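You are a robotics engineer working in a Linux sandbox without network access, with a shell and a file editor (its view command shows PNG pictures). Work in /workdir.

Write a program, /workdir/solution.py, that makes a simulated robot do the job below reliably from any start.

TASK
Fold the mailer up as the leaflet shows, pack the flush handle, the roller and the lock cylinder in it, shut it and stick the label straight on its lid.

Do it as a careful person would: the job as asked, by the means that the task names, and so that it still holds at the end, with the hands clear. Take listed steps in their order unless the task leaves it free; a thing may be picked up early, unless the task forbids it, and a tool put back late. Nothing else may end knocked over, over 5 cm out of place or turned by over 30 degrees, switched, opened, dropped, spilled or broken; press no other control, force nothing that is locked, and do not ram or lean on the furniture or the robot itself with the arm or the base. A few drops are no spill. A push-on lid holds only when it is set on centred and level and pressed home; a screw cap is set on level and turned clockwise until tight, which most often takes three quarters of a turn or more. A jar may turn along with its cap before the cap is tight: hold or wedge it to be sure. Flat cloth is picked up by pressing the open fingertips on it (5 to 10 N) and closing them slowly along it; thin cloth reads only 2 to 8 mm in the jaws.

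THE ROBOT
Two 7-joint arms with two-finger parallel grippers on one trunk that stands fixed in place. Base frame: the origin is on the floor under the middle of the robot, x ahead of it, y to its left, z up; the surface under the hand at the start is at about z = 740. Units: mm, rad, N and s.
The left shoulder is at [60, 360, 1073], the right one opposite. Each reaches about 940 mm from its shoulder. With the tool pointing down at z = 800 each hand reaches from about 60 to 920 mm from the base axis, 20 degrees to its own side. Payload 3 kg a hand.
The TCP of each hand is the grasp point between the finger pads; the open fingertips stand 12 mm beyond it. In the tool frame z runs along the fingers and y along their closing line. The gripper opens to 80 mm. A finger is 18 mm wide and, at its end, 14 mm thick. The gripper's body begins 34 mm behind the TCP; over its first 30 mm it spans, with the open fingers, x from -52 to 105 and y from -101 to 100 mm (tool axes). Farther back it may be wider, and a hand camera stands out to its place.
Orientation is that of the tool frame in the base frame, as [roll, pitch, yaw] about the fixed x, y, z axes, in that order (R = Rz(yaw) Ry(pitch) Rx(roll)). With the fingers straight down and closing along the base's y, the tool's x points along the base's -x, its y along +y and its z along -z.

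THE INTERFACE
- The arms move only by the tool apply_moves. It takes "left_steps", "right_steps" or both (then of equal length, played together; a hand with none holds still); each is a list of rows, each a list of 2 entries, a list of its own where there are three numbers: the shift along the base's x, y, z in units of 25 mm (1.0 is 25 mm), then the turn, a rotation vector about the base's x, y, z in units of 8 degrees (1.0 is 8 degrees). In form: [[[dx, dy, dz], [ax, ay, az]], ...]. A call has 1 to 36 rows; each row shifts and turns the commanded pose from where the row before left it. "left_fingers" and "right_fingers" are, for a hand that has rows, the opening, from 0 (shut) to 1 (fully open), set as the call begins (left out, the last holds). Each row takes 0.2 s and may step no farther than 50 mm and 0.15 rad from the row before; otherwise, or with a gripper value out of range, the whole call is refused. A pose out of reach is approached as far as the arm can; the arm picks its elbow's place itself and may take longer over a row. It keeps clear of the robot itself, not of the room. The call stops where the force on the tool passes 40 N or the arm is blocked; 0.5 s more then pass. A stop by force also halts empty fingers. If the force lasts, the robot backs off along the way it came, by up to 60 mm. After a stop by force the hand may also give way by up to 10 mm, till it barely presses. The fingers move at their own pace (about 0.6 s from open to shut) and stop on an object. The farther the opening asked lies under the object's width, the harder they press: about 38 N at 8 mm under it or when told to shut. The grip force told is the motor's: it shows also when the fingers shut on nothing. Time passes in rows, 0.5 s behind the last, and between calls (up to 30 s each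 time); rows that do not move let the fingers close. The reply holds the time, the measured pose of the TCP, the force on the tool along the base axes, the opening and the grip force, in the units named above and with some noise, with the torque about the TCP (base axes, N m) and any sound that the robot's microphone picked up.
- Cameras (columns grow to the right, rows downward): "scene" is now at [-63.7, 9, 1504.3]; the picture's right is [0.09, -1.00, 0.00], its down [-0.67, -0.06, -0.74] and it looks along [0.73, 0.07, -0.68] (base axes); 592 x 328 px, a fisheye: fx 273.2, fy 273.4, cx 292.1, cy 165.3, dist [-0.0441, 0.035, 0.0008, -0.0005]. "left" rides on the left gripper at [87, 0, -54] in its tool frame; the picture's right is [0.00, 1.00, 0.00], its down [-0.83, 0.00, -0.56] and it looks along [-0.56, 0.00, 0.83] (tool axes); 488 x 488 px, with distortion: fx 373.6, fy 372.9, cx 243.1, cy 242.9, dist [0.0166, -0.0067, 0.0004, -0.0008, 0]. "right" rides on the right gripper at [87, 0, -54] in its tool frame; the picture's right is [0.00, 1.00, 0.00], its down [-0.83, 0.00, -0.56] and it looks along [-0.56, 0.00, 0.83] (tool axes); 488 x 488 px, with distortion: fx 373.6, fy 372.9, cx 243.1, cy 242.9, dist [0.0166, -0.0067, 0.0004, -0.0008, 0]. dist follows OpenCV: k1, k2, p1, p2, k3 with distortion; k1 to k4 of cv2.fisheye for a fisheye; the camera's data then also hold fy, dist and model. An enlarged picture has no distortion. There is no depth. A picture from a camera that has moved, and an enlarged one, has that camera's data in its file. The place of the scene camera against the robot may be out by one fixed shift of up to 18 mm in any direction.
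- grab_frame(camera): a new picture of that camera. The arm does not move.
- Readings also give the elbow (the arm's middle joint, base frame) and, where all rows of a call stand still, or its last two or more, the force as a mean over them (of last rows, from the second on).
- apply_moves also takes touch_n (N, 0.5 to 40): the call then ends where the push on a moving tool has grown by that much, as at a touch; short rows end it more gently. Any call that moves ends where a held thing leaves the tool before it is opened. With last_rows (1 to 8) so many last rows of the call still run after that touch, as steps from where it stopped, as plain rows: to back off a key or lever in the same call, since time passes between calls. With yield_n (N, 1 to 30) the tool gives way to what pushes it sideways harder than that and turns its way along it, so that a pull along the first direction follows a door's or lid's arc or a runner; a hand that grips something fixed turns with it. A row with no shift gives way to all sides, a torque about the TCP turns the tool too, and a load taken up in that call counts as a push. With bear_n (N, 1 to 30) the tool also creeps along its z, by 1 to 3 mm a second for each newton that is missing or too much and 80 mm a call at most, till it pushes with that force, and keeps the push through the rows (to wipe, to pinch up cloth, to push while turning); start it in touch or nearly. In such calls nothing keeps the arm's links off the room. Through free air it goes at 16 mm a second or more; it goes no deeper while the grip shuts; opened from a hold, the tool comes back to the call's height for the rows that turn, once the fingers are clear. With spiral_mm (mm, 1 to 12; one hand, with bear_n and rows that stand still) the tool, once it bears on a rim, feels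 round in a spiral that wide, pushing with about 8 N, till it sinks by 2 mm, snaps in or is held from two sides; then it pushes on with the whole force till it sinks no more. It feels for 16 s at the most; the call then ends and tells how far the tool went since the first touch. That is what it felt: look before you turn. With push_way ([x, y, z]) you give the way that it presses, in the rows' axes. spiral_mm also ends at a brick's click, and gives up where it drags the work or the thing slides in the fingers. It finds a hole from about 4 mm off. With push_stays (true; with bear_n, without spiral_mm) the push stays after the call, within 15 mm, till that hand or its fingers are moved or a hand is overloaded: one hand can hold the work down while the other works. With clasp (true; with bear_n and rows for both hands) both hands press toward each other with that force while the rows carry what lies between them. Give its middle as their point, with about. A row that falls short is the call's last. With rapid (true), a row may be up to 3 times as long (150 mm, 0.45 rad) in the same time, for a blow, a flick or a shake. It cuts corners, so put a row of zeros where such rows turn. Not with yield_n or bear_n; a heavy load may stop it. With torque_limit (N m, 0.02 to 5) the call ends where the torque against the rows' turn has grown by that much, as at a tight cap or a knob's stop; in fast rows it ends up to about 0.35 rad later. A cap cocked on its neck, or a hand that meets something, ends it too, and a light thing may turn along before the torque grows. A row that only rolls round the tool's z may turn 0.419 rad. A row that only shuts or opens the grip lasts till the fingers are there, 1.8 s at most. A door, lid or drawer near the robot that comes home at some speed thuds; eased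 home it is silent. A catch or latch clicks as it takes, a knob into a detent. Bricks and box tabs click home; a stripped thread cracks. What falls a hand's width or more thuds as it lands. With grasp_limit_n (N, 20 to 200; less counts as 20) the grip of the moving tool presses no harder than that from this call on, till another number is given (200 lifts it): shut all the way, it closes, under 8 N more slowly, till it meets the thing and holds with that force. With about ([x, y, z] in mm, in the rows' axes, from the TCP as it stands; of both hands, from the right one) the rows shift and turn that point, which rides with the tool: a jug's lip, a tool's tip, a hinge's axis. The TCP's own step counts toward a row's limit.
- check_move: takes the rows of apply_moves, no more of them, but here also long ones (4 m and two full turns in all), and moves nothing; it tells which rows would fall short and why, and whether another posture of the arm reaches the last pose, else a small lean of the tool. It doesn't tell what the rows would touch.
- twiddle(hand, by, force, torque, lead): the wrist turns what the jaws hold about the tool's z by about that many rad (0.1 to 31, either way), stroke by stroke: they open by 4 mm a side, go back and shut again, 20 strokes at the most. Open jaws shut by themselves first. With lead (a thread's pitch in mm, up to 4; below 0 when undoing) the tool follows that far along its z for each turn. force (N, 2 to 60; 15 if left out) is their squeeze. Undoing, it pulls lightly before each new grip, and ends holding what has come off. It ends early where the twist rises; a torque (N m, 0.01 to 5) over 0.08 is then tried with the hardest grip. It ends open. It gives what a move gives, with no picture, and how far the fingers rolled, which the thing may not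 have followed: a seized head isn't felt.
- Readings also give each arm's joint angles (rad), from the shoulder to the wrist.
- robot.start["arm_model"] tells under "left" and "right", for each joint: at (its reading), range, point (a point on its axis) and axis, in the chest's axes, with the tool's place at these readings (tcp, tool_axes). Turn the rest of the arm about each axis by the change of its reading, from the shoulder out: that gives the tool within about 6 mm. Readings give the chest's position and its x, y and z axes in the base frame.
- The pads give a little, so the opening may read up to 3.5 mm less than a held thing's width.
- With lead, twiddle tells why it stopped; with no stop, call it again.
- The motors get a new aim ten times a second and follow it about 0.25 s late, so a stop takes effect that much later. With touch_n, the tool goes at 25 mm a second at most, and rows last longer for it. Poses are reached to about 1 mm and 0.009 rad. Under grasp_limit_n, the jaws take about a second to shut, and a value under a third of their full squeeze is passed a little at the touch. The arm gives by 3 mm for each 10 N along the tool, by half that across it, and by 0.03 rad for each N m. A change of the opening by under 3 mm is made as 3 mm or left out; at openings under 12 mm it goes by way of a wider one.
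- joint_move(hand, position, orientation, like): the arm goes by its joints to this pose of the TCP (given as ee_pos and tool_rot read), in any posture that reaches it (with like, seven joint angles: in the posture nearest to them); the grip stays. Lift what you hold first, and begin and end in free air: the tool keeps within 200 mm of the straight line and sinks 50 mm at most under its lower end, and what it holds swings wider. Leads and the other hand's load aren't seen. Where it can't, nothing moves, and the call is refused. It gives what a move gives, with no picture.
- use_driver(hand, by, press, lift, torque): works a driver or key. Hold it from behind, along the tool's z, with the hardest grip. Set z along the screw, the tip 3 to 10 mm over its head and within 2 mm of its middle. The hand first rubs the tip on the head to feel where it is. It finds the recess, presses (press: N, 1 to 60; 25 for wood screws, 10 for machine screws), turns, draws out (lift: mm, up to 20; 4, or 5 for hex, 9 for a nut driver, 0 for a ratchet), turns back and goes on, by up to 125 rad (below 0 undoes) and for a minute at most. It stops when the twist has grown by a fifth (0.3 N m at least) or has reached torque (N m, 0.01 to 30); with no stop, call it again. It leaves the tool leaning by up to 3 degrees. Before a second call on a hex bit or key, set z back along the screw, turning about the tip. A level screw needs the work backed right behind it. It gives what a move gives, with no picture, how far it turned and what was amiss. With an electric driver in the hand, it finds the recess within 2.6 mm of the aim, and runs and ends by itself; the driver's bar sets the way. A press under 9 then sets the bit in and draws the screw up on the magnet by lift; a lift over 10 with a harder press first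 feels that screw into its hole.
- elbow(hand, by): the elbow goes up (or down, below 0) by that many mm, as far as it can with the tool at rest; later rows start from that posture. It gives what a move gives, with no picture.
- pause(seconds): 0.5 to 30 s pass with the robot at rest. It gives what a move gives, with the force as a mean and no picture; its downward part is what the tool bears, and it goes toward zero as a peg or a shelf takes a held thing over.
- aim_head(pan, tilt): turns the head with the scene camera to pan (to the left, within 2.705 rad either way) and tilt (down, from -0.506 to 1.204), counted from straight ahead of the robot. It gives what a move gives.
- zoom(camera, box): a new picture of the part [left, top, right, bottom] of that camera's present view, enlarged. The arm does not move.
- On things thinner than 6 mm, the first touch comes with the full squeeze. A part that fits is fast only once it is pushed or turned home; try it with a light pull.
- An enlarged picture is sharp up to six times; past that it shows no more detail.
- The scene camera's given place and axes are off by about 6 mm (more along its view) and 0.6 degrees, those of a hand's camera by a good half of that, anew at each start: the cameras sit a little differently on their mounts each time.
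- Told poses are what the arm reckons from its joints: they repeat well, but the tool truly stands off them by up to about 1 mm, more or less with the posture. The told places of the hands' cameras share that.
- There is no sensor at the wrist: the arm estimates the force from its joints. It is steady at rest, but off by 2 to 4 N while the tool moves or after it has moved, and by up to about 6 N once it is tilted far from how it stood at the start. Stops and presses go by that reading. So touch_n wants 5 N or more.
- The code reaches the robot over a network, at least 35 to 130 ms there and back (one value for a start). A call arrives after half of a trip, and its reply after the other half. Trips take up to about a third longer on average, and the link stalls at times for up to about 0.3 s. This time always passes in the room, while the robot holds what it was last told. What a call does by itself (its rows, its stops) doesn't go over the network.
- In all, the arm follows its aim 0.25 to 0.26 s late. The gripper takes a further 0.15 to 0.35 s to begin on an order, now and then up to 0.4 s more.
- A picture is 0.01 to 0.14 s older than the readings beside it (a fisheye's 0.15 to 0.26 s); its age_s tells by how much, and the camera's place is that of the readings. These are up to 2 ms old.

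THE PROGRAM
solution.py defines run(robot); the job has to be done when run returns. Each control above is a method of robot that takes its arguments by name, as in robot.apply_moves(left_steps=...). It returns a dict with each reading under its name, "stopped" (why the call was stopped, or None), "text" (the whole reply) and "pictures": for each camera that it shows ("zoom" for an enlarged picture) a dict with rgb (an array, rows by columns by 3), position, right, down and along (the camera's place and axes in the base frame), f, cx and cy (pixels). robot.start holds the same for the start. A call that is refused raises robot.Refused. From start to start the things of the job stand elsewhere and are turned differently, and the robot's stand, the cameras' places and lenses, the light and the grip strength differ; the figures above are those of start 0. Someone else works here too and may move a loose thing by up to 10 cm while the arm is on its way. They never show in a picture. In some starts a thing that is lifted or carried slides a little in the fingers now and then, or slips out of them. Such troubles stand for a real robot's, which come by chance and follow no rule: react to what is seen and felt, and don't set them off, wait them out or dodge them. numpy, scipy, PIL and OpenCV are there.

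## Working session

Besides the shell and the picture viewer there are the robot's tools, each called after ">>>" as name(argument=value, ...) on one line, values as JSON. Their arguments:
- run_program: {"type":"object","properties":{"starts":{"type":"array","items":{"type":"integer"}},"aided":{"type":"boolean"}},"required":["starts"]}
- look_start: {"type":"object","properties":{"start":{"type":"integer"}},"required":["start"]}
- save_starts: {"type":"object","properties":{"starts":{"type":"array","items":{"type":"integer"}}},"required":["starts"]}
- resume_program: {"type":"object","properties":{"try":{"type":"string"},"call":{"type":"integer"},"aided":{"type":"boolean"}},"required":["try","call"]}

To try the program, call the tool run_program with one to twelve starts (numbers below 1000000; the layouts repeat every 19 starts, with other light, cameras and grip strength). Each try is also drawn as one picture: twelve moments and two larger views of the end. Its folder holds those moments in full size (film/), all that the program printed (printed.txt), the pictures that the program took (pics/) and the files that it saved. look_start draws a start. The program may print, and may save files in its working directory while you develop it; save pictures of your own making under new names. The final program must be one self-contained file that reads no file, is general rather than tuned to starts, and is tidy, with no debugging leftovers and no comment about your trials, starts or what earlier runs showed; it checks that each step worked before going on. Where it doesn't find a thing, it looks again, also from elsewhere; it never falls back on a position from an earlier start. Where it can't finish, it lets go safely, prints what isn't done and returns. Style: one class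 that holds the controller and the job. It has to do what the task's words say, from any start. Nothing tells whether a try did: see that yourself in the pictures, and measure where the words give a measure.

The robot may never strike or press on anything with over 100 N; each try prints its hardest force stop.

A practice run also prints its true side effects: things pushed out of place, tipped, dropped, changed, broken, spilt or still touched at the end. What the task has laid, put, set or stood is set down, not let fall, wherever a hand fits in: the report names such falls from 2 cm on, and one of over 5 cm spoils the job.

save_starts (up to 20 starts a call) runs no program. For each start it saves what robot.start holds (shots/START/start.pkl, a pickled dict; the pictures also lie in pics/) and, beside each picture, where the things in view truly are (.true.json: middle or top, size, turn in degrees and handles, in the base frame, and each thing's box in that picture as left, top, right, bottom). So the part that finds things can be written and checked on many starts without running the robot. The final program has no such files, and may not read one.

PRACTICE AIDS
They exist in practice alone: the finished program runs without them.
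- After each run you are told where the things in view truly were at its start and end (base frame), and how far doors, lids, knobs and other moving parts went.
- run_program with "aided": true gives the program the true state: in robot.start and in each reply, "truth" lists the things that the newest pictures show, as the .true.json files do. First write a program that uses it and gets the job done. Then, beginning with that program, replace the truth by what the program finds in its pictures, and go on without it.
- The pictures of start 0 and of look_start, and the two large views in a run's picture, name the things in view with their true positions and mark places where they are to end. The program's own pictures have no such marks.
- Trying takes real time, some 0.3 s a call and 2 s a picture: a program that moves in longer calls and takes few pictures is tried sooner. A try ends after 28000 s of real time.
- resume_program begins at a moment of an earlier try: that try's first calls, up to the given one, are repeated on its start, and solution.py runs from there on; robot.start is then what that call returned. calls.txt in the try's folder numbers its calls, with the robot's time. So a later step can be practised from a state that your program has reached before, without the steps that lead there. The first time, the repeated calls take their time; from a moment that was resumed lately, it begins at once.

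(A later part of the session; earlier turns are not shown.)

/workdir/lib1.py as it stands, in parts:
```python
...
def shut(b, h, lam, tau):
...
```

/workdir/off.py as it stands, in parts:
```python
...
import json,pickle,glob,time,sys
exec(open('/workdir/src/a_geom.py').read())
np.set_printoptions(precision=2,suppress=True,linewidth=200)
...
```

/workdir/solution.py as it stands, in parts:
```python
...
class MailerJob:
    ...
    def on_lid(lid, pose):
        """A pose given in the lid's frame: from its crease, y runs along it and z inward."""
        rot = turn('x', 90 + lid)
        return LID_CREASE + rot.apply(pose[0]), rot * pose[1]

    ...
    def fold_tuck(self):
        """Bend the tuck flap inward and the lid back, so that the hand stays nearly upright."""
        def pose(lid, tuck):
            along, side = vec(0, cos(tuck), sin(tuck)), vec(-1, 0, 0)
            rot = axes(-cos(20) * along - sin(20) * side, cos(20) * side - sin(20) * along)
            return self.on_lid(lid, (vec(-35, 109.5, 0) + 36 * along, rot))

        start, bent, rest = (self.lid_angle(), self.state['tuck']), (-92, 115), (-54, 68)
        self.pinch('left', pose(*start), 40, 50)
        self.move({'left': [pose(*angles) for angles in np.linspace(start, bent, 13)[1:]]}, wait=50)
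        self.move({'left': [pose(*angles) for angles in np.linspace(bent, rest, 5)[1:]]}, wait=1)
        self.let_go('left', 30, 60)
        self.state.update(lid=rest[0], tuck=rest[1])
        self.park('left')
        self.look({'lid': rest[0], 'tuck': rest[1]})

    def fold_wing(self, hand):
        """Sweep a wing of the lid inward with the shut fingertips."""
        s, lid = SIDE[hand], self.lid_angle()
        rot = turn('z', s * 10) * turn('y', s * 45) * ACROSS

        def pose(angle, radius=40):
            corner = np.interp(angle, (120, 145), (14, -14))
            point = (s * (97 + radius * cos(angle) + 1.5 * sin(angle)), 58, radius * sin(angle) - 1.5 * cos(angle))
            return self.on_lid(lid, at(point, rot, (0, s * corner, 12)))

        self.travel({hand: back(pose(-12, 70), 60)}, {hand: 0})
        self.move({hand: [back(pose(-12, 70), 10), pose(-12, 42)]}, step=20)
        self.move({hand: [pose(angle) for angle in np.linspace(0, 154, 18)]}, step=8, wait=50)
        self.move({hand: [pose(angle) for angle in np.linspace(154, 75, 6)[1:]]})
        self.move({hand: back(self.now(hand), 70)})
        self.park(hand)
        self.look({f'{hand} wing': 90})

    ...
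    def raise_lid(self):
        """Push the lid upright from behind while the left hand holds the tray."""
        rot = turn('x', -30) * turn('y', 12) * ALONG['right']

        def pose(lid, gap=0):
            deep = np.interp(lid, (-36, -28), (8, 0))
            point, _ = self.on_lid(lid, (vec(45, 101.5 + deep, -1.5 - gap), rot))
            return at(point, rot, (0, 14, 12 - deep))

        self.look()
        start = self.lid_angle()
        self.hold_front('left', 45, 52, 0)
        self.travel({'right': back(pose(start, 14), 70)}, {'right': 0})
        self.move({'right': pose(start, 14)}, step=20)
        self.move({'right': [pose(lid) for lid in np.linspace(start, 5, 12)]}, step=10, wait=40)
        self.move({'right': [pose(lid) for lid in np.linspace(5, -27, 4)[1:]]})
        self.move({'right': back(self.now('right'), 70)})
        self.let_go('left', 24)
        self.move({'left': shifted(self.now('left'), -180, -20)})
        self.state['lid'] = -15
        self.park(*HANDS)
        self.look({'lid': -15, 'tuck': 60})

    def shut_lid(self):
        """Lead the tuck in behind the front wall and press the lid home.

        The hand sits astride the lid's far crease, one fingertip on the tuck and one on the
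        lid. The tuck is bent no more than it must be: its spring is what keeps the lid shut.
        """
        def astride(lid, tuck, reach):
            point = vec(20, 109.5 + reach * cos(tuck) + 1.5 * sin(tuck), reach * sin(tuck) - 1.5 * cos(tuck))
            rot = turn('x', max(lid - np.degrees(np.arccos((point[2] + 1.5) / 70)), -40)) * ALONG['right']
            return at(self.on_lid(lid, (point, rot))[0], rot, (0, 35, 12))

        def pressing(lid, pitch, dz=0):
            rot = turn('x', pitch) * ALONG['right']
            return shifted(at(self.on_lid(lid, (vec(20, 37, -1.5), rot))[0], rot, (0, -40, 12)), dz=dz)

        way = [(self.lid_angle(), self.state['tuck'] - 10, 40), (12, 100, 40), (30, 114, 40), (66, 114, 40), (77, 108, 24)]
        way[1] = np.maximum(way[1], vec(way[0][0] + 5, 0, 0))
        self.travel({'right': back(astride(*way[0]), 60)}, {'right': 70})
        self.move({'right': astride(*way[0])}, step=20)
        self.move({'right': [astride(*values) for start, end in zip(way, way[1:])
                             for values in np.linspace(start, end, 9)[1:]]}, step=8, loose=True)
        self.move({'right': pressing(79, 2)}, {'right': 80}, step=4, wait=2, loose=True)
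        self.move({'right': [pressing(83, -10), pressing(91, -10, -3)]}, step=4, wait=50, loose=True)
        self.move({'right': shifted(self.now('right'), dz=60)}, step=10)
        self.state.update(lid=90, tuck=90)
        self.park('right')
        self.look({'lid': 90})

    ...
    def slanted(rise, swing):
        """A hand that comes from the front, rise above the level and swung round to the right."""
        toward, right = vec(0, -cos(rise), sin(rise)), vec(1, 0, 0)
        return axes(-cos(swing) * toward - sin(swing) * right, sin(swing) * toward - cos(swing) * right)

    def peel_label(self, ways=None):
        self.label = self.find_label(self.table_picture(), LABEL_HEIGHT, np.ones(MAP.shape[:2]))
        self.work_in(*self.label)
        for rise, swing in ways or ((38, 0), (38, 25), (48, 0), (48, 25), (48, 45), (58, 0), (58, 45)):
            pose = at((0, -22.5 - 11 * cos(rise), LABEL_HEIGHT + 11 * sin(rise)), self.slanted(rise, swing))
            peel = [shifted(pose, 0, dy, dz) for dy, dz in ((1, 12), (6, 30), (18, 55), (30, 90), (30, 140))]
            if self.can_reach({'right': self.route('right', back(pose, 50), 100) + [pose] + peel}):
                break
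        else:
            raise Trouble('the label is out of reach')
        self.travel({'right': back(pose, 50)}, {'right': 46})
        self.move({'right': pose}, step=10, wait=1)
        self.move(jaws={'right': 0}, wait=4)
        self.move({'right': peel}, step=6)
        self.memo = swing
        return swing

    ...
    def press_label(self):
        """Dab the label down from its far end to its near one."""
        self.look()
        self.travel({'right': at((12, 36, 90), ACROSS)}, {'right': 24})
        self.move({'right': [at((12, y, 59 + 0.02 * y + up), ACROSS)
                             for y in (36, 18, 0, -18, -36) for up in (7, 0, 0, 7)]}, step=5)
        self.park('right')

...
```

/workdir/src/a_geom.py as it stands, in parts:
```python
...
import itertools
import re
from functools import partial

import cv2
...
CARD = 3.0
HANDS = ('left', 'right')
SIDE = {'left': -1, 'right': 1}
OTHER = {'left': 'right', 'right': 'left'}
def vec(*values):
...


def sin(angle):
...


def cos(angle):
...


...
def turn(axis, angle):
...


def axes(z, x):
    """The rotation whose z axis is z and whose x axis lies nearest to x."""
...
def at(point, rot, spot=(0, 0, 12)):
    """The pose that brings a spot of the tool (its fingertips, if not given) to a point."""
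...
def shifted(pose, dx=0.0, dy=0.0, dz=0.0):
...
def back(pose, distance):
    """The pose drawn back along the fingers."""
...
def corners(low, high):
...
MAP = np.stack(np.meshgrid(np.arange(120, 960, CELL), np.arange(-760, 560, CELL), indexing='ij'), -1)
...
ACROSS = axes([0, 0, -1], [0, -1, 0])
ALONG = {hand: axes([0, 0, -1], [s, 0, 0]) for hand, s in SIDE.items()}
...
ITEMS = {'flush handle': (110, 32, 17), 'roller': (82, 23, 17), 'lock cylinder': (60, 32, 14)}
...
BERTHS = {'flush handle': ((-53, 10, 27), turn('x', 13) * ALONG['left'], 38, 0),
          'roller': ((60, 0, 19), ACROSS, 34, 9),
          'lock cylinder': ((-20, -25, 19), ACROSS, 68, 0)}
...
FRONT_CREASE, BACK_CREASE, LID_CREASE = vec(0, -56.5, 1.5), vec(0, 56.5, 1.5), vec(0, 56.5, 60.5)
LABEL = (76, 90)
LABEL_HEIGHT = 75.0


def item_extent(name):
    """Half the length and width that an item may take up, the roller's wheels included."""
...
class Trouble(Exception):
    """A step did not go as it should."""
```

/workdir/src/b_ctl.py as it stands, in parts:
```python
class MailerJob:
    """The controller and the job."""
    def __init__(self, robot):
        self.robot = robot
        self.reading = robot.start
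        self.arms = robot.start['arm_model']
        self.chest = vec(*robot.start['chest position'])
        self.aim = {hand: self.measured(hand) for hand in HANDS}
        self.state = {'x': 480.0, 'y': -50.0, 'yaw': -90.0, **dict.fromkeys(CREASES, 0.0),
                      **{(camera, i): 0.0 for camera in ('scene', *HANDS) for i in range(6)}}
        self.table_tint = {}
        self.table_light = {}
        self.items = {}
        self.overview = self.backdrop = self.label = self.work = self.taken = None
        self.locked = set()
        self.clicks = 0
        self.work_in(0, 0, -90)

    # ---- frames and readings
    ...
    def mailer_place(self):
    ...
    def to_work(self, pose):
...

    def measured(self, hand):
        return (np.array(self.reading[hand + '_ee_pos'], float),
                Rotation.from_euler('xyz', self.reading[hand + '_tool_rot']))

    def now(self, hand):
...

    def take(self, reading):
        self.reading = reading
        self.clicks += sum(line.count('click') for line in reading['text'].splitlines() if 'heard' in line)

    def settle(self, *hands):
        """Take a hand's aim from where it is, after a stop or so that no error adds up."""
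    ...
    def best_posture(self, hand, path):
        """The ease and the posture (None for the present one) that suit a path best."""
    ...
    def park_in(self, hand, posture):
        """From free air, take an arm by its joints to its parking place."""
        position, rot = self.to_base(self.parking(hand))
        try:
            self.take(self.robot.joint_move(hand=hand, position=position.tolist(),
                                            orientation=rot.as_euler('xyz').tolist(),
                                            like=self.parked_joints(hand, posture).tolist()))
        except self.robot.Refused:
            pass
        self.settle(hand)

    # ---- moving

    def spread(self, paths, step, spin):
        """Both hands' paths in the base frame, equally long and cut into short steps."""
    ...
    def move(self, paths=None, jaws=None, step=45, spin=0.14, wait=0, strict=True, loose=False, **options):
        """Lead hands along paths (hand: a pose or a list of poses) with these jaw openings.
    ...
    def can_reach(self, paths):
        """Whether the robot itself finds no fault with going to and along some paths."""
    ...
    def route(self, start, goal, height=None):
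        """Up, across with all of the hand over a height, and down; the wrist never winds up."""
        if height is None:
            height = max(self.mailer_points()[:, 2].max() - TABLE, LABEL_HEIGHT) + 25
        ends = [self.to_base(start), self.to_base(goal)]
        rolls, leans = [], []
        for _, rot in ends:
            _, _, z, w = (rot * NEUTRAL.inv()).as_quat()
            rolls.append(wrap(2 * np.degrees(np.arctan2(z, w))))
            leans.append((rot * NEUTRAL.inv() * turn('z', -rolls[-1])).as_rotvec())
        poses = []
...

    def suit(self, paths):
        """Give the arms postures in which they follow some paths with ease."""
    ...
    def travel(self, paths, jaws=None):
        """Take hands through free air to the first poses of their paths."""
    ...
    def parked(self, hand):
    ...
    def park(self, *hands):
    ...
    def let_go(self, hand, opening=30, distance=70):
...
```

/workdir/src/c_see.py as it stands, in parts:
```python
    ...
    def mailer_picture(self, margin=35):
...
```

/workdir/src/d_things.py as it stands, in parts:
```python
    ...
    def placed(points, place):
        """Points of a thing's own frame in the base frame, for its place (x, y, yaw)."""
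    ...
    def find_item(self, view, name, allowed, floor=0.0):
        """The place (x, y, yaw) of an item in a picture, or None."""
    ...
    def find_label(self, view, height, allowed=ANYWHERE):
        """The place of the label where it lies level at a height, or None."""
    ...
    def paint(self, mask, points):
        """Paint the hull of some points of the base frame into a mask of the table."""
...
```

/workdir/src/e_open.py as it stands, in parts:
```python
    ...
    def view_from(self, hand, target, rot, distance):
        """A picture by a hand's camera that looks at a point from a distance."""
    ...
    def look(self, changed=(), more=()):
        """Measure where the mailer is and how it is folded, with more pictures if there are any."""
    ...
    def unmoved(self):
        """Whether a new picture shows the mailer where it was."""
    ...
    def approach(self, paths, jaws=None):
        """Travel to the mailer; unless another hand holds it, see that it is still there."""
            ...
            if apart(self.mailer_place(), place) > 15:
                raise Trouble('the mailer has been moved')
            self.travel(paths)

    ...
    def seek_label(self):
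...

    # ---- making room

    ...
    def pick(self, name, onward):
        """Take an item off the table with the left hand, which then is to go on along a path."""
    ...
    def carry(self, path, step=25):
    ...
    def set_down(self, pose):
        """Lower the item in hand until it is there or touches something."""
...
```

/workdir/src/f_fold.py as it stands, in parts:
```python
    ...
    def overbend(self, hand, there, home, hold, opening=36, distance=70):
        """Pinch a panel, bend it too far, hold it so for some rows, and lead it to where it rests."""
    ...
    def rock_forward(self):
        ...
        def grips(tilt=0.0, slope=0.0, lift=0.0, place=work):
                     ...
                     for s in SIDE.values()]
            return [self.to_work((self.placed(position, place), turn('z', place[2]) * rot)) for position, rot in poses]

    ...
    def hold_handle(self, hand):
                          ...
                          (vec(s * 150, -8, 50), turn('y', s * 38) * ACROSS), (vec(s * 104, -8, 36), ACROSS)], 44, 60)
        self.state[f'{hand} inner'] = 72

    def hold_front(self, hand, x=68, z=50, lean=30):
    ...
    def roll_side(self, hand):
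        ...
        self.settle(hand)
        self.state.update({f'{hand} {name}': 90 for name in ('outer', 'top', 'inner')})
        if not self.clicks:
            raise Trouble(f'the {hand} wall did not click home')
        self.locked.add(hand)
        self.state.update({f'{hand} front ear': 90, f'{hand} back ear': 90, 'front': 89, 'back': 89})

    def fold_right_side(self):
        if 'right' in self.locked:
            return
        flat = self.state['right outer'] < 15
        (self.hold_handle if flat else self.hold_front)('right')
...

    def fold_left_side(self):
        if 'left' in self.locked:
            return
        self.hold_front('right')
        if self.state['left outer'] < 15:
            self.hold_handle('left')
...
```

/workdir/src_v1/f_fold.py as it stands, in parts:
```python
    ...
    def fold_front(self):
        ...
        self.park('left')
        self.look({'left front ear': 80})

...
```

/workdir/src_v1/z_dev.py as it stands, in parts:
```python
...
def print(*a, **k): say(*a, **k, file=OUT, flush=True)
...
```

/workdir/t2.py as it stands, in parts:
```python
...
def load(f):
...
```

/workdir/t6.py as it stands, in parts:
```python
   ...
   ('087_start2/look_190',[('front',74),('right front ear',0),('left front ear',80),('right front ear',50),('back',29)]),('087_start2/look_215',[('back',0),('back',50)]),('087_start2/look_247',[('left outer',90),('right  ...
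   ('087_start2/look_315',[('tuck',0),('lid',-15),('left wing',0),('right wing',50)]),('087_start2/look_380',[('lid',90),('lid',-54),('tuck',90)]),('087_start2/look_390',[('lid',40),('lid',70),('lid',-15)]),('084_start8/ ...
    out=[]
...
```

View /workdir/runs/087_start2/film.png

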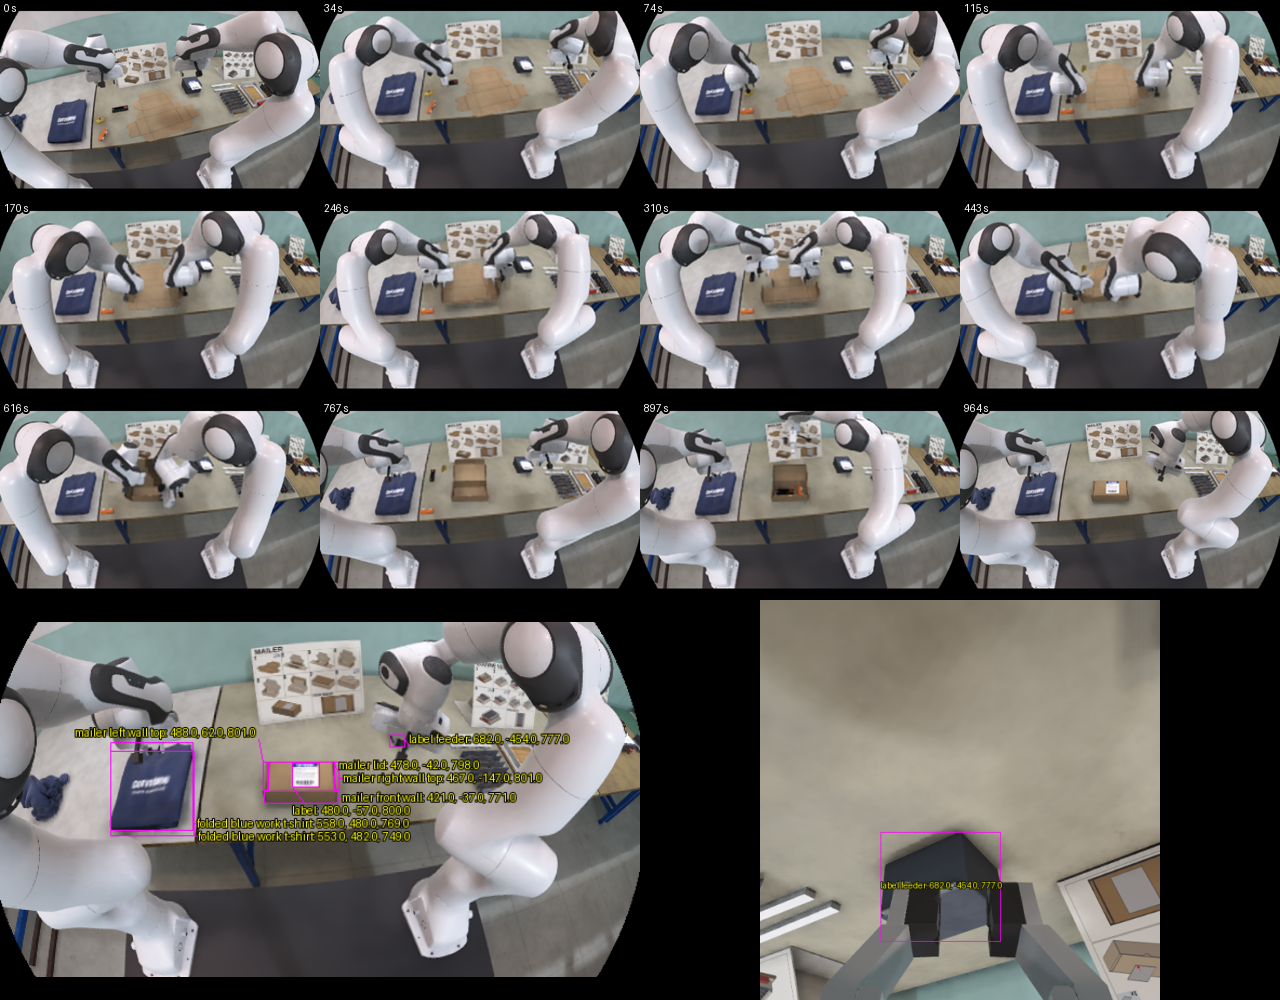

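```bash
cd /workdir && python3 - <<'E'
import pickle
f=open('runs/088_start12/calls.pkl','rb')
for i in range(3):
    n,name,a,r=pickle.load(f)
print(n,name,{k:(len(v) if isinstance(v,list) else v) for k,v in a.items()}); print(r.keys()); print(r['text'])
s=pickle.load(open('shots/2/start.pkl','rb')); print(s.keys())
E
cat runs/088_start12/calls.txt | tail -5; python3 -c "
import json
for t in json.load(open('/workdir/shots/2/pics/000_scene.true.json'))['things']: print(t)" | cut -c1-330 | head -32
```

```text
104 apply_moves {'left_steps': 11, 'right_steps': 11, 'left_fingers': 0.45, 'right_fingers': 0.45}
dict_keys(['stopped', 'text', 'time', 'left_ee_pos', 'left_tool_rot', 'left_force', 'left_torque', 'left_opening', 'left_finger_force', 'left_joint angles', 'left_elbow', 'right_ee_pos', 'right_tool_rot', 'right_force', 'right_torque', 'right_opening', 'right_finger_force', 'right_joint angles', 'right_elbow', "left joints allow a turn about the tool's z of", "right joints allow a turn about the tool's z of", 'chest position', 'chest axes', 'head pan, tilt'])
time: 203.2
left_ee_pos: [509.3, 155.4, 808.9]
left_tool_rot: [-3.136, -0.909, 2.932]
left_force: [-2.4, -2.6, 0.5]
left_torque: [0.08, -0.09, -0.17]
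left_opening: 36.0
left_finger_force: 0.0
left_joint angles: [-0.529, 1.415, 1.239, 1.566, -0.775, 1.911, 0.78]
left_elbow: [372.9, 452.0, 1094.9]
right_ee_pos: [438.4, -187.2, 809.1]
right_tool_rot: [-3.14, -0.915, 2.936]
right_force: [-0.7, 1.0, -0.9]
right_torque: [0.01, -0.01, -0.07]
right_opening: 35.7
right_finger_force: 0.0
right_joint angles: [-0.944, 1.452, 1.274, 2.016, -0.735, 1.611, 1.133]
right_elbow: [310.0, -570.1, 1087.0]
left joints allow a turn about the tool's z of: [4.538, -1.92]
right joints allow a turn about the tool's z of: [1.745, -4.887]
chest position: [0.1, 0.3, 1073.1]
chest axes: [[1.0, -0.0001, 0.0002], [0.0001, 1.0, -0.0002], [-0.0002, 0.0002, 1.0]]
head pan, tilt: [-0.099, 0.949]
dict_keys(['stopped', 'text', 'time', 'left_ee_pos', 'left_tool_rot', 'left_force', 'left_torque', 'left_opening', 'left_finger_force', 'left_joint angles', 'left_elbow', 'right_ee_pos', 'right_tool_rot', 'right_force', 'right_torque', 'right_opening', 'right_finger_force', 'right_joint angles', 'right_elbow', 'chest position', 'chest axes', 'head pan, tilt', 'pictures', 'arm_model'])
178 319.1 s apply_moves
179 320.6 s apply_moves
180 322.3 s apply_moves
181 323.4 s elbow
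182 324.4 s elbow
{'name': 'mailer', 'centre': [442.0, -182.0, 741.0], 'size': [216.0, 113.0, 3.0], 'yaw': -80.0, 'tilt': 0, 'foot_top_z': [740.0, 743.0], 'box': [269, 181, 340, 224]}
{'name': 'flush handle', 'centre': [578.0, 88.0, 748.0], 'size': [110.0, 32.0, 17.0], 'yaw': -88.0, 'tilt': 0, 'foot_top_z': [740.0, 757.0], 'box': [208, 174, 238, 190]}
{'name': 'mailer inside', 'top': [445.0, -181.0, 743.0], 'size': [172.0, 86.0], 'yaw': -80.0}
{'name': 'roller', 'centre': [395.0, 200.0, 748.0], 'size': [90.0, 31.0, 17.0], 'yaw': -30.0, 'tilt': 0, 'foot_top_z': [740.0, 757.0], 'box': [180, 216, 201, 242]}
{'name': 'lock cylinder', 'centre': [509.0, 224.0, 747.0], 'size': [60.0, 32.0, 17.0], 'yaw': -69.0, 'tilt': 8, 'foot_top_z': [737.0, 758.0], 'box': [177, 194, 195, 210]}
{'name': 'label', 'centre': [644.0, -455.0, 815.0], 'size': [76.0, 90.0, 0.0], 'yaw': -88.0, 'tilt': 0, 'foot_top_z': [814.0, 816.0], 'box': [347, 128, 373, 146]}
{'name': 'mailer right wall top', 'centre': [470.0, -350.0, 741.0], 'moves': 'turns', 'axis': [-0.99, -0.17, 0.0], 'pivot': [470.0, -347.0, 741.0], 'now': 0.0, 'shut_open': [90.0, 0.0]}
{'name': 'mailer right back ear', 'centre': [547.0, -296.0, 741.0], 'handles': [[546.0, -316.0, 741.0]], 'moves': 'turns', 'axis': [-0.99, -0.17, 0.0], 'pivot': [545.0, -271.0, 741.0], 'now': 0.0, 'shut_open': [90.0, 0.0], 'box': [318, 168, 336, 180]}
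{'name': 'mailer right outer wall', 'centre': [465.0, -318.0, 741.0], 'moves': 'turns', 'axis': [-0.99, -0.17, 0.0], 'pivot': [460.0, -289.0, 741.0], 'now': 0.0, 'shut_open': [90.0, 0.0], 'box': [326, 176, 355, 204]}
{'name': 'mailer right inner wall', 'centre': [476.0, -382.0, 741.0], 'handles': [[479.0, -403.0, 741.0]], 'moves': 'turns', 'axis': [-0.99, -0.17, 0.0], 'pivot': [471.0, -354.0, 741.0], 'now': 0.0, 'shut_open': [90.0, 0.0], 'box': [341, 172, 368, 197]}
{'name': 'mailer left lid wing', 'centre': [590.0, -36.0, 741.0], 'handles': [[598.0, -14.0, 741.0]], 'moves': 'turns', 'axis': [0.99, 0.17, 0.0], 'pivot': [591.0, -58.0, 741.0], 'now': 0.0, 'shut_open': [90.0, 0.0], 'box': [247, 165, 265, 185]}
{'name': 'mailer left back ear', 'centre': [503.0, -40.0, 741.0], 'handles': [[496.0, -21.0, 741.0]], 'moves': 'turns', 'axis': [0.99, 0.17, 0.0], 'pivot': [509.0, -64.0, 741.0], 'now': 0.0, 'shut_open': [90.0, 0.0], 'box': [251, 186, 269, 202]}
{'name': 'mailer right lid wing', 'centre': [630.0, -270.0, 741.0], 'handles': [[645.0, -288.0, 741.0]], 'moves': 'turns', 'axis': [-0.99, -0.17, 0.0], 'pivot': [624.0, -249.0, 741.0], 'now': 0.0, 'shut_open': [90.0, 0.0], 'box': [305, 152, 322, 169]}
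{'name': 'mailer right front ear', 'centre': [380.0, -324.0, 741.0], 'handles': [[387.0, -343.0, 741.0]], 'moves': 'turns', 'axis': [-0.99, -0.17, 0.0], 'pivot': [374.0, -300.0, 741.0], 'now': -0.0, 'shut_open': [90.0, 0.0], 'box': [339, 201, 358, 218]}
{'name': 'mailer left inner wall', 'centre': [407.0, 18.0, 741.0], 'handles': [[404.0, 39.0, 741.0]], 'moves': 'turns', 'axis': [0.99, 0.17, 0.0], 'pivot': [412.0, -10.0, 741.0], 'now': 0.0, 'shut_open': [90.0, 0.0], 'box': [233, 204, 259, 235]}
{'name': 'label feeder', 'centre': [682.0, -454.0, 777.0], 'size': [120.0, 118.0, 75.0], 'yaw': -88.0, 'tilt': 0, 'foot_top_z': [740.0, 815.0], 'box': [336, 120, 374, 155]}
```

```bash
cd /workdir && cat > src/g_finish.py <<'E'

    # ---- the lid's flaps

    @staticmethod
    def on_lid(lid, pose):
        """A pose given in the lid's frame: from its crease, y runs along it and z inward."""
        rot = turn('x', 90 + lid)
        return LID_CREASE + rot.apply(pose[0]), rot * pose[1]

    def lid_angle(self):
        return self.state['lid'] + self.state['back'] - 90

    def hold_tray(self, hand):
        """Hold the front wall; the left hand stays upright, where it is clear of a folded wing."""
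        self.hold_front(hand, *{'left': (45, 52, 0), 'right': ()}[hand])

    def fold_tuck(self):
        """Bend the tuck flap inward and the lid back, so that the hand stays nearly upright."""
        def pose(lid, tuck):
            along, side = vec(0, cos(tuck), sin(tuck)), vec(-1, 0, 0)
            rot = axes(-cos(20) * along - sin(20) * side, cos(20) * side - sin(20) * along)
            return self.on_lid(lid, (vec(-35, 109.5, 0) + 36 * along, rot))

        start, bent, rest = (self.lid_angle(), self.state['tuck']), (-92, 115), (-54, 68)
        self.hold_tray('right')
        self.overbend('left', [pose(*angles) for angles in np.linspace(start, bent, 13)],
                      [pose(*angles) for angles in np.linspace(bent, rest, 5)[1:]], 50, 40, 55)
        self.state.update(lid=rest[0], tuck=rest[1])
        self.let_go('right', 24)

    def fold_wing(self, hand):
        """Sweep a wing of the lid inward with the shut fingertips."""
        s, lid = SIDE[hand], self.lid_angle()
        rot = turn('z', s * 10) * turn('y', s * 45) * ACROSS

        def pose(angle, radius=40):
            corner = np.interp(angle, (120, 145), (14, -14))
            point = (s * (97 + radius * cos(angle) + 1.5 * sin(angle)), 58, radius * sin(angle) - 1.5 * cos(angle))
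            return self.on_lid(lid, at(point, rot, (0, s * corner, 12)))

        sweep = [pose(angle) for angle in np.linspace(0, 154, 18)]
        self.hold_tray(OTHER[hand])
        self.travel({hand: [back(pose(-12, 70), 60), *sweep]}, {hand: 0})
        self.move({hand: [back(pose(-12, 70), 10), pose(-12, 42)]}, step=20)
        self.move({hand: sweep}, step=8, wait=50)
        self.state[f'{hand} wing'] = 88
        self.move({hand: [*(pose(angle) for angle in np.linspace(154, 75, 6)[1:]), back(pose(75), 70)]})
        self.let_go(OTHER[hand], 24)

    # ---- packing

    def in_tray(self, name):
        """Whether the left hand's camera shows an item in the tray."""
        view = self.view_from('left', (0, 0, 0), turn('x', -22) * ACROSS, 300)
        floor = np.zeros(MAP.shape[:2], np.uint8)
        self.paint(floor, self.placed(corners((-92, -48, 0), (92, 48, 0)), self.mailer_place()))
        place = self.find_item(view, name, floor, CARD)
        if place is not None:
            self.items[name] = place
        return place is not None

    def pack(self, name):
        """Carry an item low over the table to the tray's side, and from there over its wall."""
        point, rot, opening, nudge = BERTHS[name]
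        beside = at((-230, -45, 35), rot)
        over = [at(spot, rot) for spot in ((-195, -45, 85), (point[0], -20, 85), (*point[:2], 75))]

        def fetch(pose):
            x, y, _ = pose[0]
            halfway = self.route(pose, beside, 0)[2][1]
            return [at((min(x, -230), y, 35), pose[1]), at((-230, (y - 45) / 2, 35), halfway), beside]

        if name in self.fetched and self.in_tray(name):
            return
        self.pick(name, lambda pose: [*fetch(pose), *over, at(point, rot)])
        self.fetched.add(name)
        self.carry(fetch(self.taken))
        if not self.unmoved():
            raise Trouble('the mailer has been moved')
        self.carry(over)
        self.set_down(at(point, rot))
        self.move({'left': shifted(self.now('left'), dy=nudge)}, step=8, strict=False)
        self.move(jaws={'left': opening}, wait=3, loose=True)
        self.move({'left': [at((point[0], -10, 85), rot), at((point[0], -45, 120), rot)]}, step=15, loose=True)
        if not self.in_tray(name):
            raise Trouble(f'the {name} is not in the tray')

    # ---- shutting

    def raise_lid(self):
        """Push the lid upright from behind while the left hand holds the tray."""
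        start, rot = self.lid_angle(), turn('x', -30) * turn('y', 12) * ALONG['right']

        def pose(lid, gap=0):
            deep = np.interp(lid, (-36, -28), (8, 0))
            point, _ = self.on_lid(lid, (vec(45, 101.5 + deep, -1.5 - gap), rot))
            return at(point, rot, (0, 14, 12 - deep))

        push = [pose(lid) for lid in np.linspace(start, 5, 12)]
        self.hold_tray('left')
        self.travel({'right': [back(pose(start, 14), 70), *push]}, {'right': 0})
        self.move({'right': pose(start, 14)}, step=20)
        self.move({'right': push}, step=10, wait=40)
        self.state.update(lid=-15, tuck=60)
        self.move({'right': [*(pose(lid) for lid in np.linspace(5, -27, 4)[1:]), back(pose(-27), 70)]})
        self.let_go('left', 24)
        self.move({'left': shifted(self.now('left'), -180, -20)})

    def shut_lid(self):
        """Lead the tuck in behind the front wall and press the lid home.

        The hand sits astride the lid's far crease, one fingertip on the tuck and one on the
        lid. The tuck is bent no more than it must be: its spring is what keeps the lid shut.
        """
        def astride(lid, tuck, reach):
            point = vec(20, 109.5 + reach * cos(tuck) + 1.5 * sin(tuck), reach * sin(tuck) - 1.5 * cos(tuck))
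            rot = turn('x', max(lid - np.degrees(np.arccos((point[2] + 1.5) / 70)), -40)) * ALONG['right']
            return at(self.on_lid(lid, (point, rot))[0], rot, (0, 35, 12))

        def pressing(lid, pitch, dz=0):
            rot = turn('x', pitch) * ALONG['right']
            return shifted(at(self.on_lid(lid, (vec(20, 37, -1.5), rot))[0], rot, (0, -40, 12)), dz=dz)

        lid = self.lid_angle()
        if lid < 66:
            way = [(lid, self.state['tuck'] - 10, 40), (np.clip(lid + 3, 12, 66), 100, 40),
                   (np.clip(lid + 5, 30, 66), 114, 40), (66, 114, 40), (77, 108, 24)]
            path = [astride(*values) for ends in zip(way, way[1:]) for values in np.linspace(*ends, 9)[1:]]
            self.approach({'right': [back(astride(*way[0]), 60), *path[::4], pressing(91, -10)]}, {'right': 70})
            self.move({'right': astride(*way[0])}, step=20)
            self.state['lid'] = 40
            self.move({'right': path}, step=8, loose=True)
        else:
            self.approach({'right': [pressing(79, 2, 40), pressing(91, -10)]}, {'right': 80})
        self.move({'right': pressing(79, 2)}, {'right': 80}, step=4, wait=2, loose=True)
        self.move({'right': [pressing(83, -10), pressing(91, -10, -3)]}, step=4, wait=50, loose=True)
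        self.state.update({'lid': 90, 'tuck': 90, 'left wing': 90, 'right wing': 90})
        self.move({'right': shifted(self.now('right'), dz=60)}, step=10, loose=True)

    # ---- the label

    @staticmethod
    def slanted(rise, swing):
        """A hand that comes from the front, rise above the level and swung round to the right."""
        toward, right = vec(0, -cos(rise), sin(rise)), vec(1, 0, 0)
        return axes(-cos(swing) * toward - sin(swing) * right, sin(swing) * toward - cos(swing) * right)

    def peel_label(self):
        """Pinch the end of the label that sticks out of the feeder, and peel it up."""
        def path(rise, swing):
            grip = at((0, -22.5 - 11 * cos(rise), LABEL_HEIGHT + 11 * sin(rise)), self.slanted(rise, swing))
            peel = [shifted(grip, 0, dy, dz) for dy, dz in ((1, 12), (6, 30), (18, 55), (30, 90), (30, 140))]
            return [self.seen_from(self.label, pose) for pose in (back(grip, 50), grip, *peel)]

        self.seek_label()
        for slant in sorted(SLANTS, key=lambda slant: -min(self.best_posture('right', path(*slant))[0], 0.7)):
            self.suit({'right': path(*slant)})
            if self.can_reach({'right': path(*slant)}):
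                break
        else:
            raise Trouble('the label is out of reach')
        ready, grip, *peel = path(*slant)
        self.travel({'right': ready}, {'right': 46})
        self.move({'right': grip}, step=10, wait=1)
        self.move(jaws={'right': 0}, wait=4)
        self.swing = slant[1]
        self.move({'right': peel}, step=6)

    def lay_label(self):
        """Set the label's far edge on the lid, and roll the rest down after it."""
        rot = self.slanted(52, self.swing)

        def pose(height, opening=0):
            lower_pad = (0, opening / 2 * np.sign(rot.apply([0, -1, 0])[2]), 12)
            return at((10, -35.8 + 0.33 * height, 60.5 + height), rot, lower_pad)

        self.travel({'right': [pose(110), pose(18), shifted(pose(18), dy=-40)]})
        self.move({'right': pose(75)}, step=10, wait=5)
        self.swing = None
        for height in (62, 45, 30, 18):
            self.move({'right': pose(height)}, step=5, wait=1, loose=True)
        self.move({'right': pose(18, 16)}, {'right': 16}, wait=3, loose=True)
        self.move({'right': shifted(self.now('right'), dy=-14)}, step=3, loose=True)
        self.move({'right': shifted(self.now('right'), dy=-25)}, step=5, loose=True)
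        self.move({'right': back(self.now('right'), 50)})

    def label_on_lid(self):
        """The label's place on the lid, or None."""
        lid = np.zeros(MAP.shape[:2], np.uint8)
        self.paint(lid, self.placed(corners((-80, -40, 0), (80, 40, 0)), self.mailer_place()))
        self.park(*HANDS)
        return self.find_label(self.mailer_picture(), LID_CREASE[2], lid)

    def put_label_on(self):
        if self.swing is None:
            if self.label_on_lid() is not None:
                return
            self.peel_label()
            self.look()
        self.lay_label()
        if self.label_on_lid() is None:
            raise Trouble('the label is not on the lid')

    def press_label(self):
        """Dab the label down from its far end to its near one."""
        place = self.label_on_lid()
        if place is None:
            raise Trouble('the label is not on the lid')
        x, y, _ = self.seen_from(place, (vec(0, 0, 0), ACROSS))[0]
        dabs = [at((x, y + dy, 57.5 + 0.03 * dy + up), ACROSS) for dy in (36, 18, 0, -18, -36) for up in (9, 0, 0, 9)]
        self.approach({'right': [shifted(dabs[0], dz=25), *dabs]}, {'right': 24})
        self.move({'right': dabs}, step=5)

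    # ---- the job

    def steps(self):
        """Each step's name and action, and the least angles that creases must have after it."""
        return [
            ('finding the blank', self.survey, {}),
            ('making room', self.make_room, {}),
            *((f'creasing the {hand} inner wall', partial(self.raise_flap, hand, 'inner'), {f'{hand} inner': 70})
              for hand in HANDS[::-1]),
            ('creasing the front wall', self.rock_forward, {'front': 36}),
            *((f'folding the {hand} back ear', partial(self.raise_flap, hand, 'back ear'), {f'{hand} back ear': 72})
              for hand in HANDS[::-1]),
            ('raising the front wall', self.bend_front_wall, {'front': 64}),
            ('folding the right front ear', self.stand_front_wall, {'front': 79, 'right front ear': 62}),
            ('folding the left front ear', self.fold_left_ear, {'left front ear': 62}),
            ('rolling up the right side', self.fold_right_side, {'back': 75, 'right outer': 75, 'right top': 65}),
            ('rolling up the left side', self.fold_left_side, {'left outer': 75, 'left top': 65}),
            ('folding the tuck', self.fold_tuck, {'lid': -75, 'tuck': 52}),
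            *((f'folding the {hand} wing', partial(self.fold_wing, hand), {f'{hand} wing': 74}) for hand in HANDS),
            *((f'packing the {name}', partial(self.pack, name), {}) for name in ITEMS),
            ('raising the lid', self.raise_lid, {'lid': -32, 'tuck': 40}),
            ('shutting the lid', self.shut_lid, {'lid': 84, 'tuck': 70}),
            ('sticking the label on', self.put_label_on, {}),
            ('pressing the label down', self.press_label, {}),
        ]

    def review(self, goals):
        """Look at the mailer with the hands out of the way; returns the creases that fall short."""
        self.park(*HANDS)
        more = []
        if 'lid' in goals:
            more = [self.view_from('left', (0, 30, 70), turn('y', -21) * ALONG['left'], 340)]
            self.park('left')
        self.look([name for name in goals if name not in self.locked], more)
        return [name for name, angle in goals.items() if self.state[name] < angle]

    def get_clear(self):
        """Put back an item that is carried, let go of the mailer, and park the hands."""
        self.settle(*HANDS)
        taken, self.taken = self.taken, None
        if taken and self.opening('left') > 10:
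            low = self.now('left')[0][0] < -200
            with suppress(Trouble):
                self.carry(self.route(self.now('left'), shifted(taken, dz=30), 30 if low else None))
                self.set_down(taken)
        hands = [hand for hand in HANDS if not self.parked(hand) and (hand == 'left' or self.swing is None)]
        self.move(jaws={hand: np.clip(self.opening(hand) + 16, 28, 80) for hand in hands if self.grips(hand)},
                  wait=2, strict=False, loose=True)
        for hand in hands:
            self.move({hand: back(self.now(hand), 60)}, step=15, strict=False, loose=True)
        self.park(*HANDS)

    def attempt(self, name, action, goals):
        """Do a step, and again if it did not work; returns whether it is done."""
        for again in range(4):
            try:
                if again:
                    self.get_clear()
                    if self.backdrop and not self.review(goals) and goals:
                        return True
                action()
                short = self.review(goals)
                if not short:
                    return True
                print(f'Trouble in {name}: not folded far enough: {", ".join(short)}')
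            except (Trouble, self.robot.Refused) as trouble:
                print(f'Trouble in {name}: {trouble}')
        return False

    def run(self):
        steps = self.steps()
        while steps and self.attempt(*steps[0]):
            steps.pop(0)
        if steps:
            self.swing = None
            with suppress(Trouble, self.robot.Refused):
                self.get_clear()
                self.move(jaws=dict.fromkeys(HANDS, 40), wait=2, loose=True)
            print('Not done:', ', '.join(name for name, _, _ in steps))


def run(robot):
    MailerJob(robot).run()
E
python3 - <<'E'
import re
def sub(f,a,b,n=1):
    s=open(f).read(); assert s.count(a)>=1,(f,a); open(f,'w').write(s.replace(a,b) if n==0 else s.replace(a,b,n))
sub('src/a_geom.py',"import re\n","import re\nfrom contextlib import suppress\n")
sub('src/a_geom.py',"LABEL_HEIGHT = 75.0\n","LABEL_HEIGHT = 75.0\n# ways to come at the label: how far over the level, and how far swung round\nSLANTS = ((38, 0), (38, 25), (48, 0), (48, 25), (48, 45), (58, 0), (58, 25), (58, 45))\n")
sub('src/b_ctl.py',"self.overview = self.backdrop = self.label = self.work = self.taken = None\n        self.locked = set()","self.overview = self.backdrop = self.label = self.work = None\n        self.taken = None  # where the item in the left hand was picked up\n        self.swing = None  # how the label lies in the right hand\n        self.locked, self.fetched = set(), set()")
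sub('src/b_ctl.py',"    def measured(self, hand):",'''    def seen_from(self, place, pose):
        """Bring a pose from the frame of a thing at some place into the frame of the work."""
        return self.to_work((self.placed(pose[0], place), turn('z', place[2]) * pose[1]))

    def measured(self, hand):''')
sub('src/b_ctl.py',"    def take(self, reading):",'''    def grips(self, hand):
        return self.reading[hand + '_finger_force'] > 5 and self.opening(hand) > 0.8

    def take(self, reading):''')
sub('src/b_ctl.py',"LABEL_HEIGHT) + 25\n","LABEL_HEIGHT) + 25\n            height += 80 * (self.swing is not None)\n")
sub('src/f_fold.py',"return [self.to_work((self.placed(position, place), turn('z', place[2]) * rot)) for position, rot in poses]","return [self.seen_from(place, pose) for pose in poses]")
sub('src/f_fold.py',"""        self.state.update({f'{hand} {name}': 90 for name in ('outer', 'top', 'inner')})
        if not self.clicks:
            raise Trouble(f'the {hand} wall did not click home')
        self.locked.add(hand)
        self.state.update({f'{hand} front ear': 90, f'{hand} back ear': 90, 'front': 89, 'back': 89})
""","""        if not self.clicks:
            raise Trouble(f'the {hand} wall did not click home')
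""")
sub('src/f_fold.py',"""        self.settle(hand)
        self.move({hand: shifted(self.now(hand), dz=8)}""","""        self.settle(hand)
        if self.clicks:
            self.locked |= {'front', 'back', *(f'{hand} {name}' for name in ('outer', 'top', 'inner', 'front ear', 'back ear'))}
            self.state.update(dict.fromkeys(self.locked, 89.5))
        self.move({hand: shifted(self.now(hand), dz=8)}""")
sub('src/f_fold.py',"""        self.clicks = 0
""","""        self.clicks = 0
        self.state.update({f'{hand} outer': 50, f'{hand} top': 40})
""")
sub('src/f_fold.py',"""        if 'right' in self.locked:
            return
""","")
sub('src/f_fold.py',"""        if 'left' in self.locked:
            return
""","")
E
sed -n '/def roll_side/,$p' src/f_fold.py | tail -48
```

```text
        start = pose(182, 11, 38, 80)
        above = back(shifted(start, dz=10), 70)
        if self.parked(hand):
            self.travel({hand: [above, start, pose(110, 24, 0, 12)]}, {hand: 80})
        self.move({hand: above}, {hand: 80})
        self.move({hand: [back(shifted(start, dz=5), 20), start]}, step=15)
        self.move({hand: [under(wall) for wall in np.linspace(27, 90, 12)]}, step=8)
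        self.move({hand: pose(110.8, 52, 38, 44)}, {hand: 44}, step=6, wait=2, loose=True)
        self.move({hand: [pose(110.8, 52, 15, 44), pose(110.8, 46, 0, 44)]}, step=6, spin=0.08, loose=True)
        self.clicks = 0
        self.state.update({f'{hand} outer': 50, f'{hand} top': 40})
        for opening, z in ((37, 38), (30, 31), (23, 27), (17, 25), (12, 24)):
            self.move({hand: pose(110.3, z, 0, opening)}, {hand: opening}, wait=2, strict=False, loose=True)
        for push, opening in ((20, 12), *((20, 0), (26, 10), (30, 0), (30, 13)) * 3):
            if self.clicks < 2:
                self.take(self.robot.apply_moves(**{hand + '_steps': [[[0] * 3] * 2] * 10, hand + '_fingers': opening / 80},
                                                 bear_n=push, push_stays=True))
        self.settle(hand)
        if self.clicks:
            self.locked |= {'front', 'back', *(f'{hand} {name}' for name in ('outer', 'top', 'inner', 'front ear', 'back ear'))}
            self.state.update(dict.fromkeys(self.locked, 89.5))
        self.move({hand: shifted(self.now(hand), dz=8)}, {hand: 24}, wait=2, strict=False)
        self.move({hand: shifted(self.now(hand), dz=65)}, step=20, strict=False)
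        self.settle(hand)
        if not self.clicks:
            raise Trouble(f'the {hand} wall did not click home')

    def fold_right_side(self):
        flat = self.state['right outer'] < 15
        (self.hold_handle if flat else self.hold_front)('right')
        self.raise_back_wall()
        if flat:
            self.lift_outer_wall('right')
        else:
            self.let_go('right', 24)
            self.park('right')
        self.roll_side('right')
        self.let_go('left', 30, 60)
        self.state['left back ear'] = 80

    def fold_left_side(self):
        self.hold_front('right')
        if self.state['left outer'] < 15:
            self.hold_handle('left')
            self.lift_outer_wall('left')
        self.roll_side('left')
        self.let_go('right', 24)
        self.move({'left': (vec(-160, -8, 150), turn('y', -20) * ACROSS)})
```

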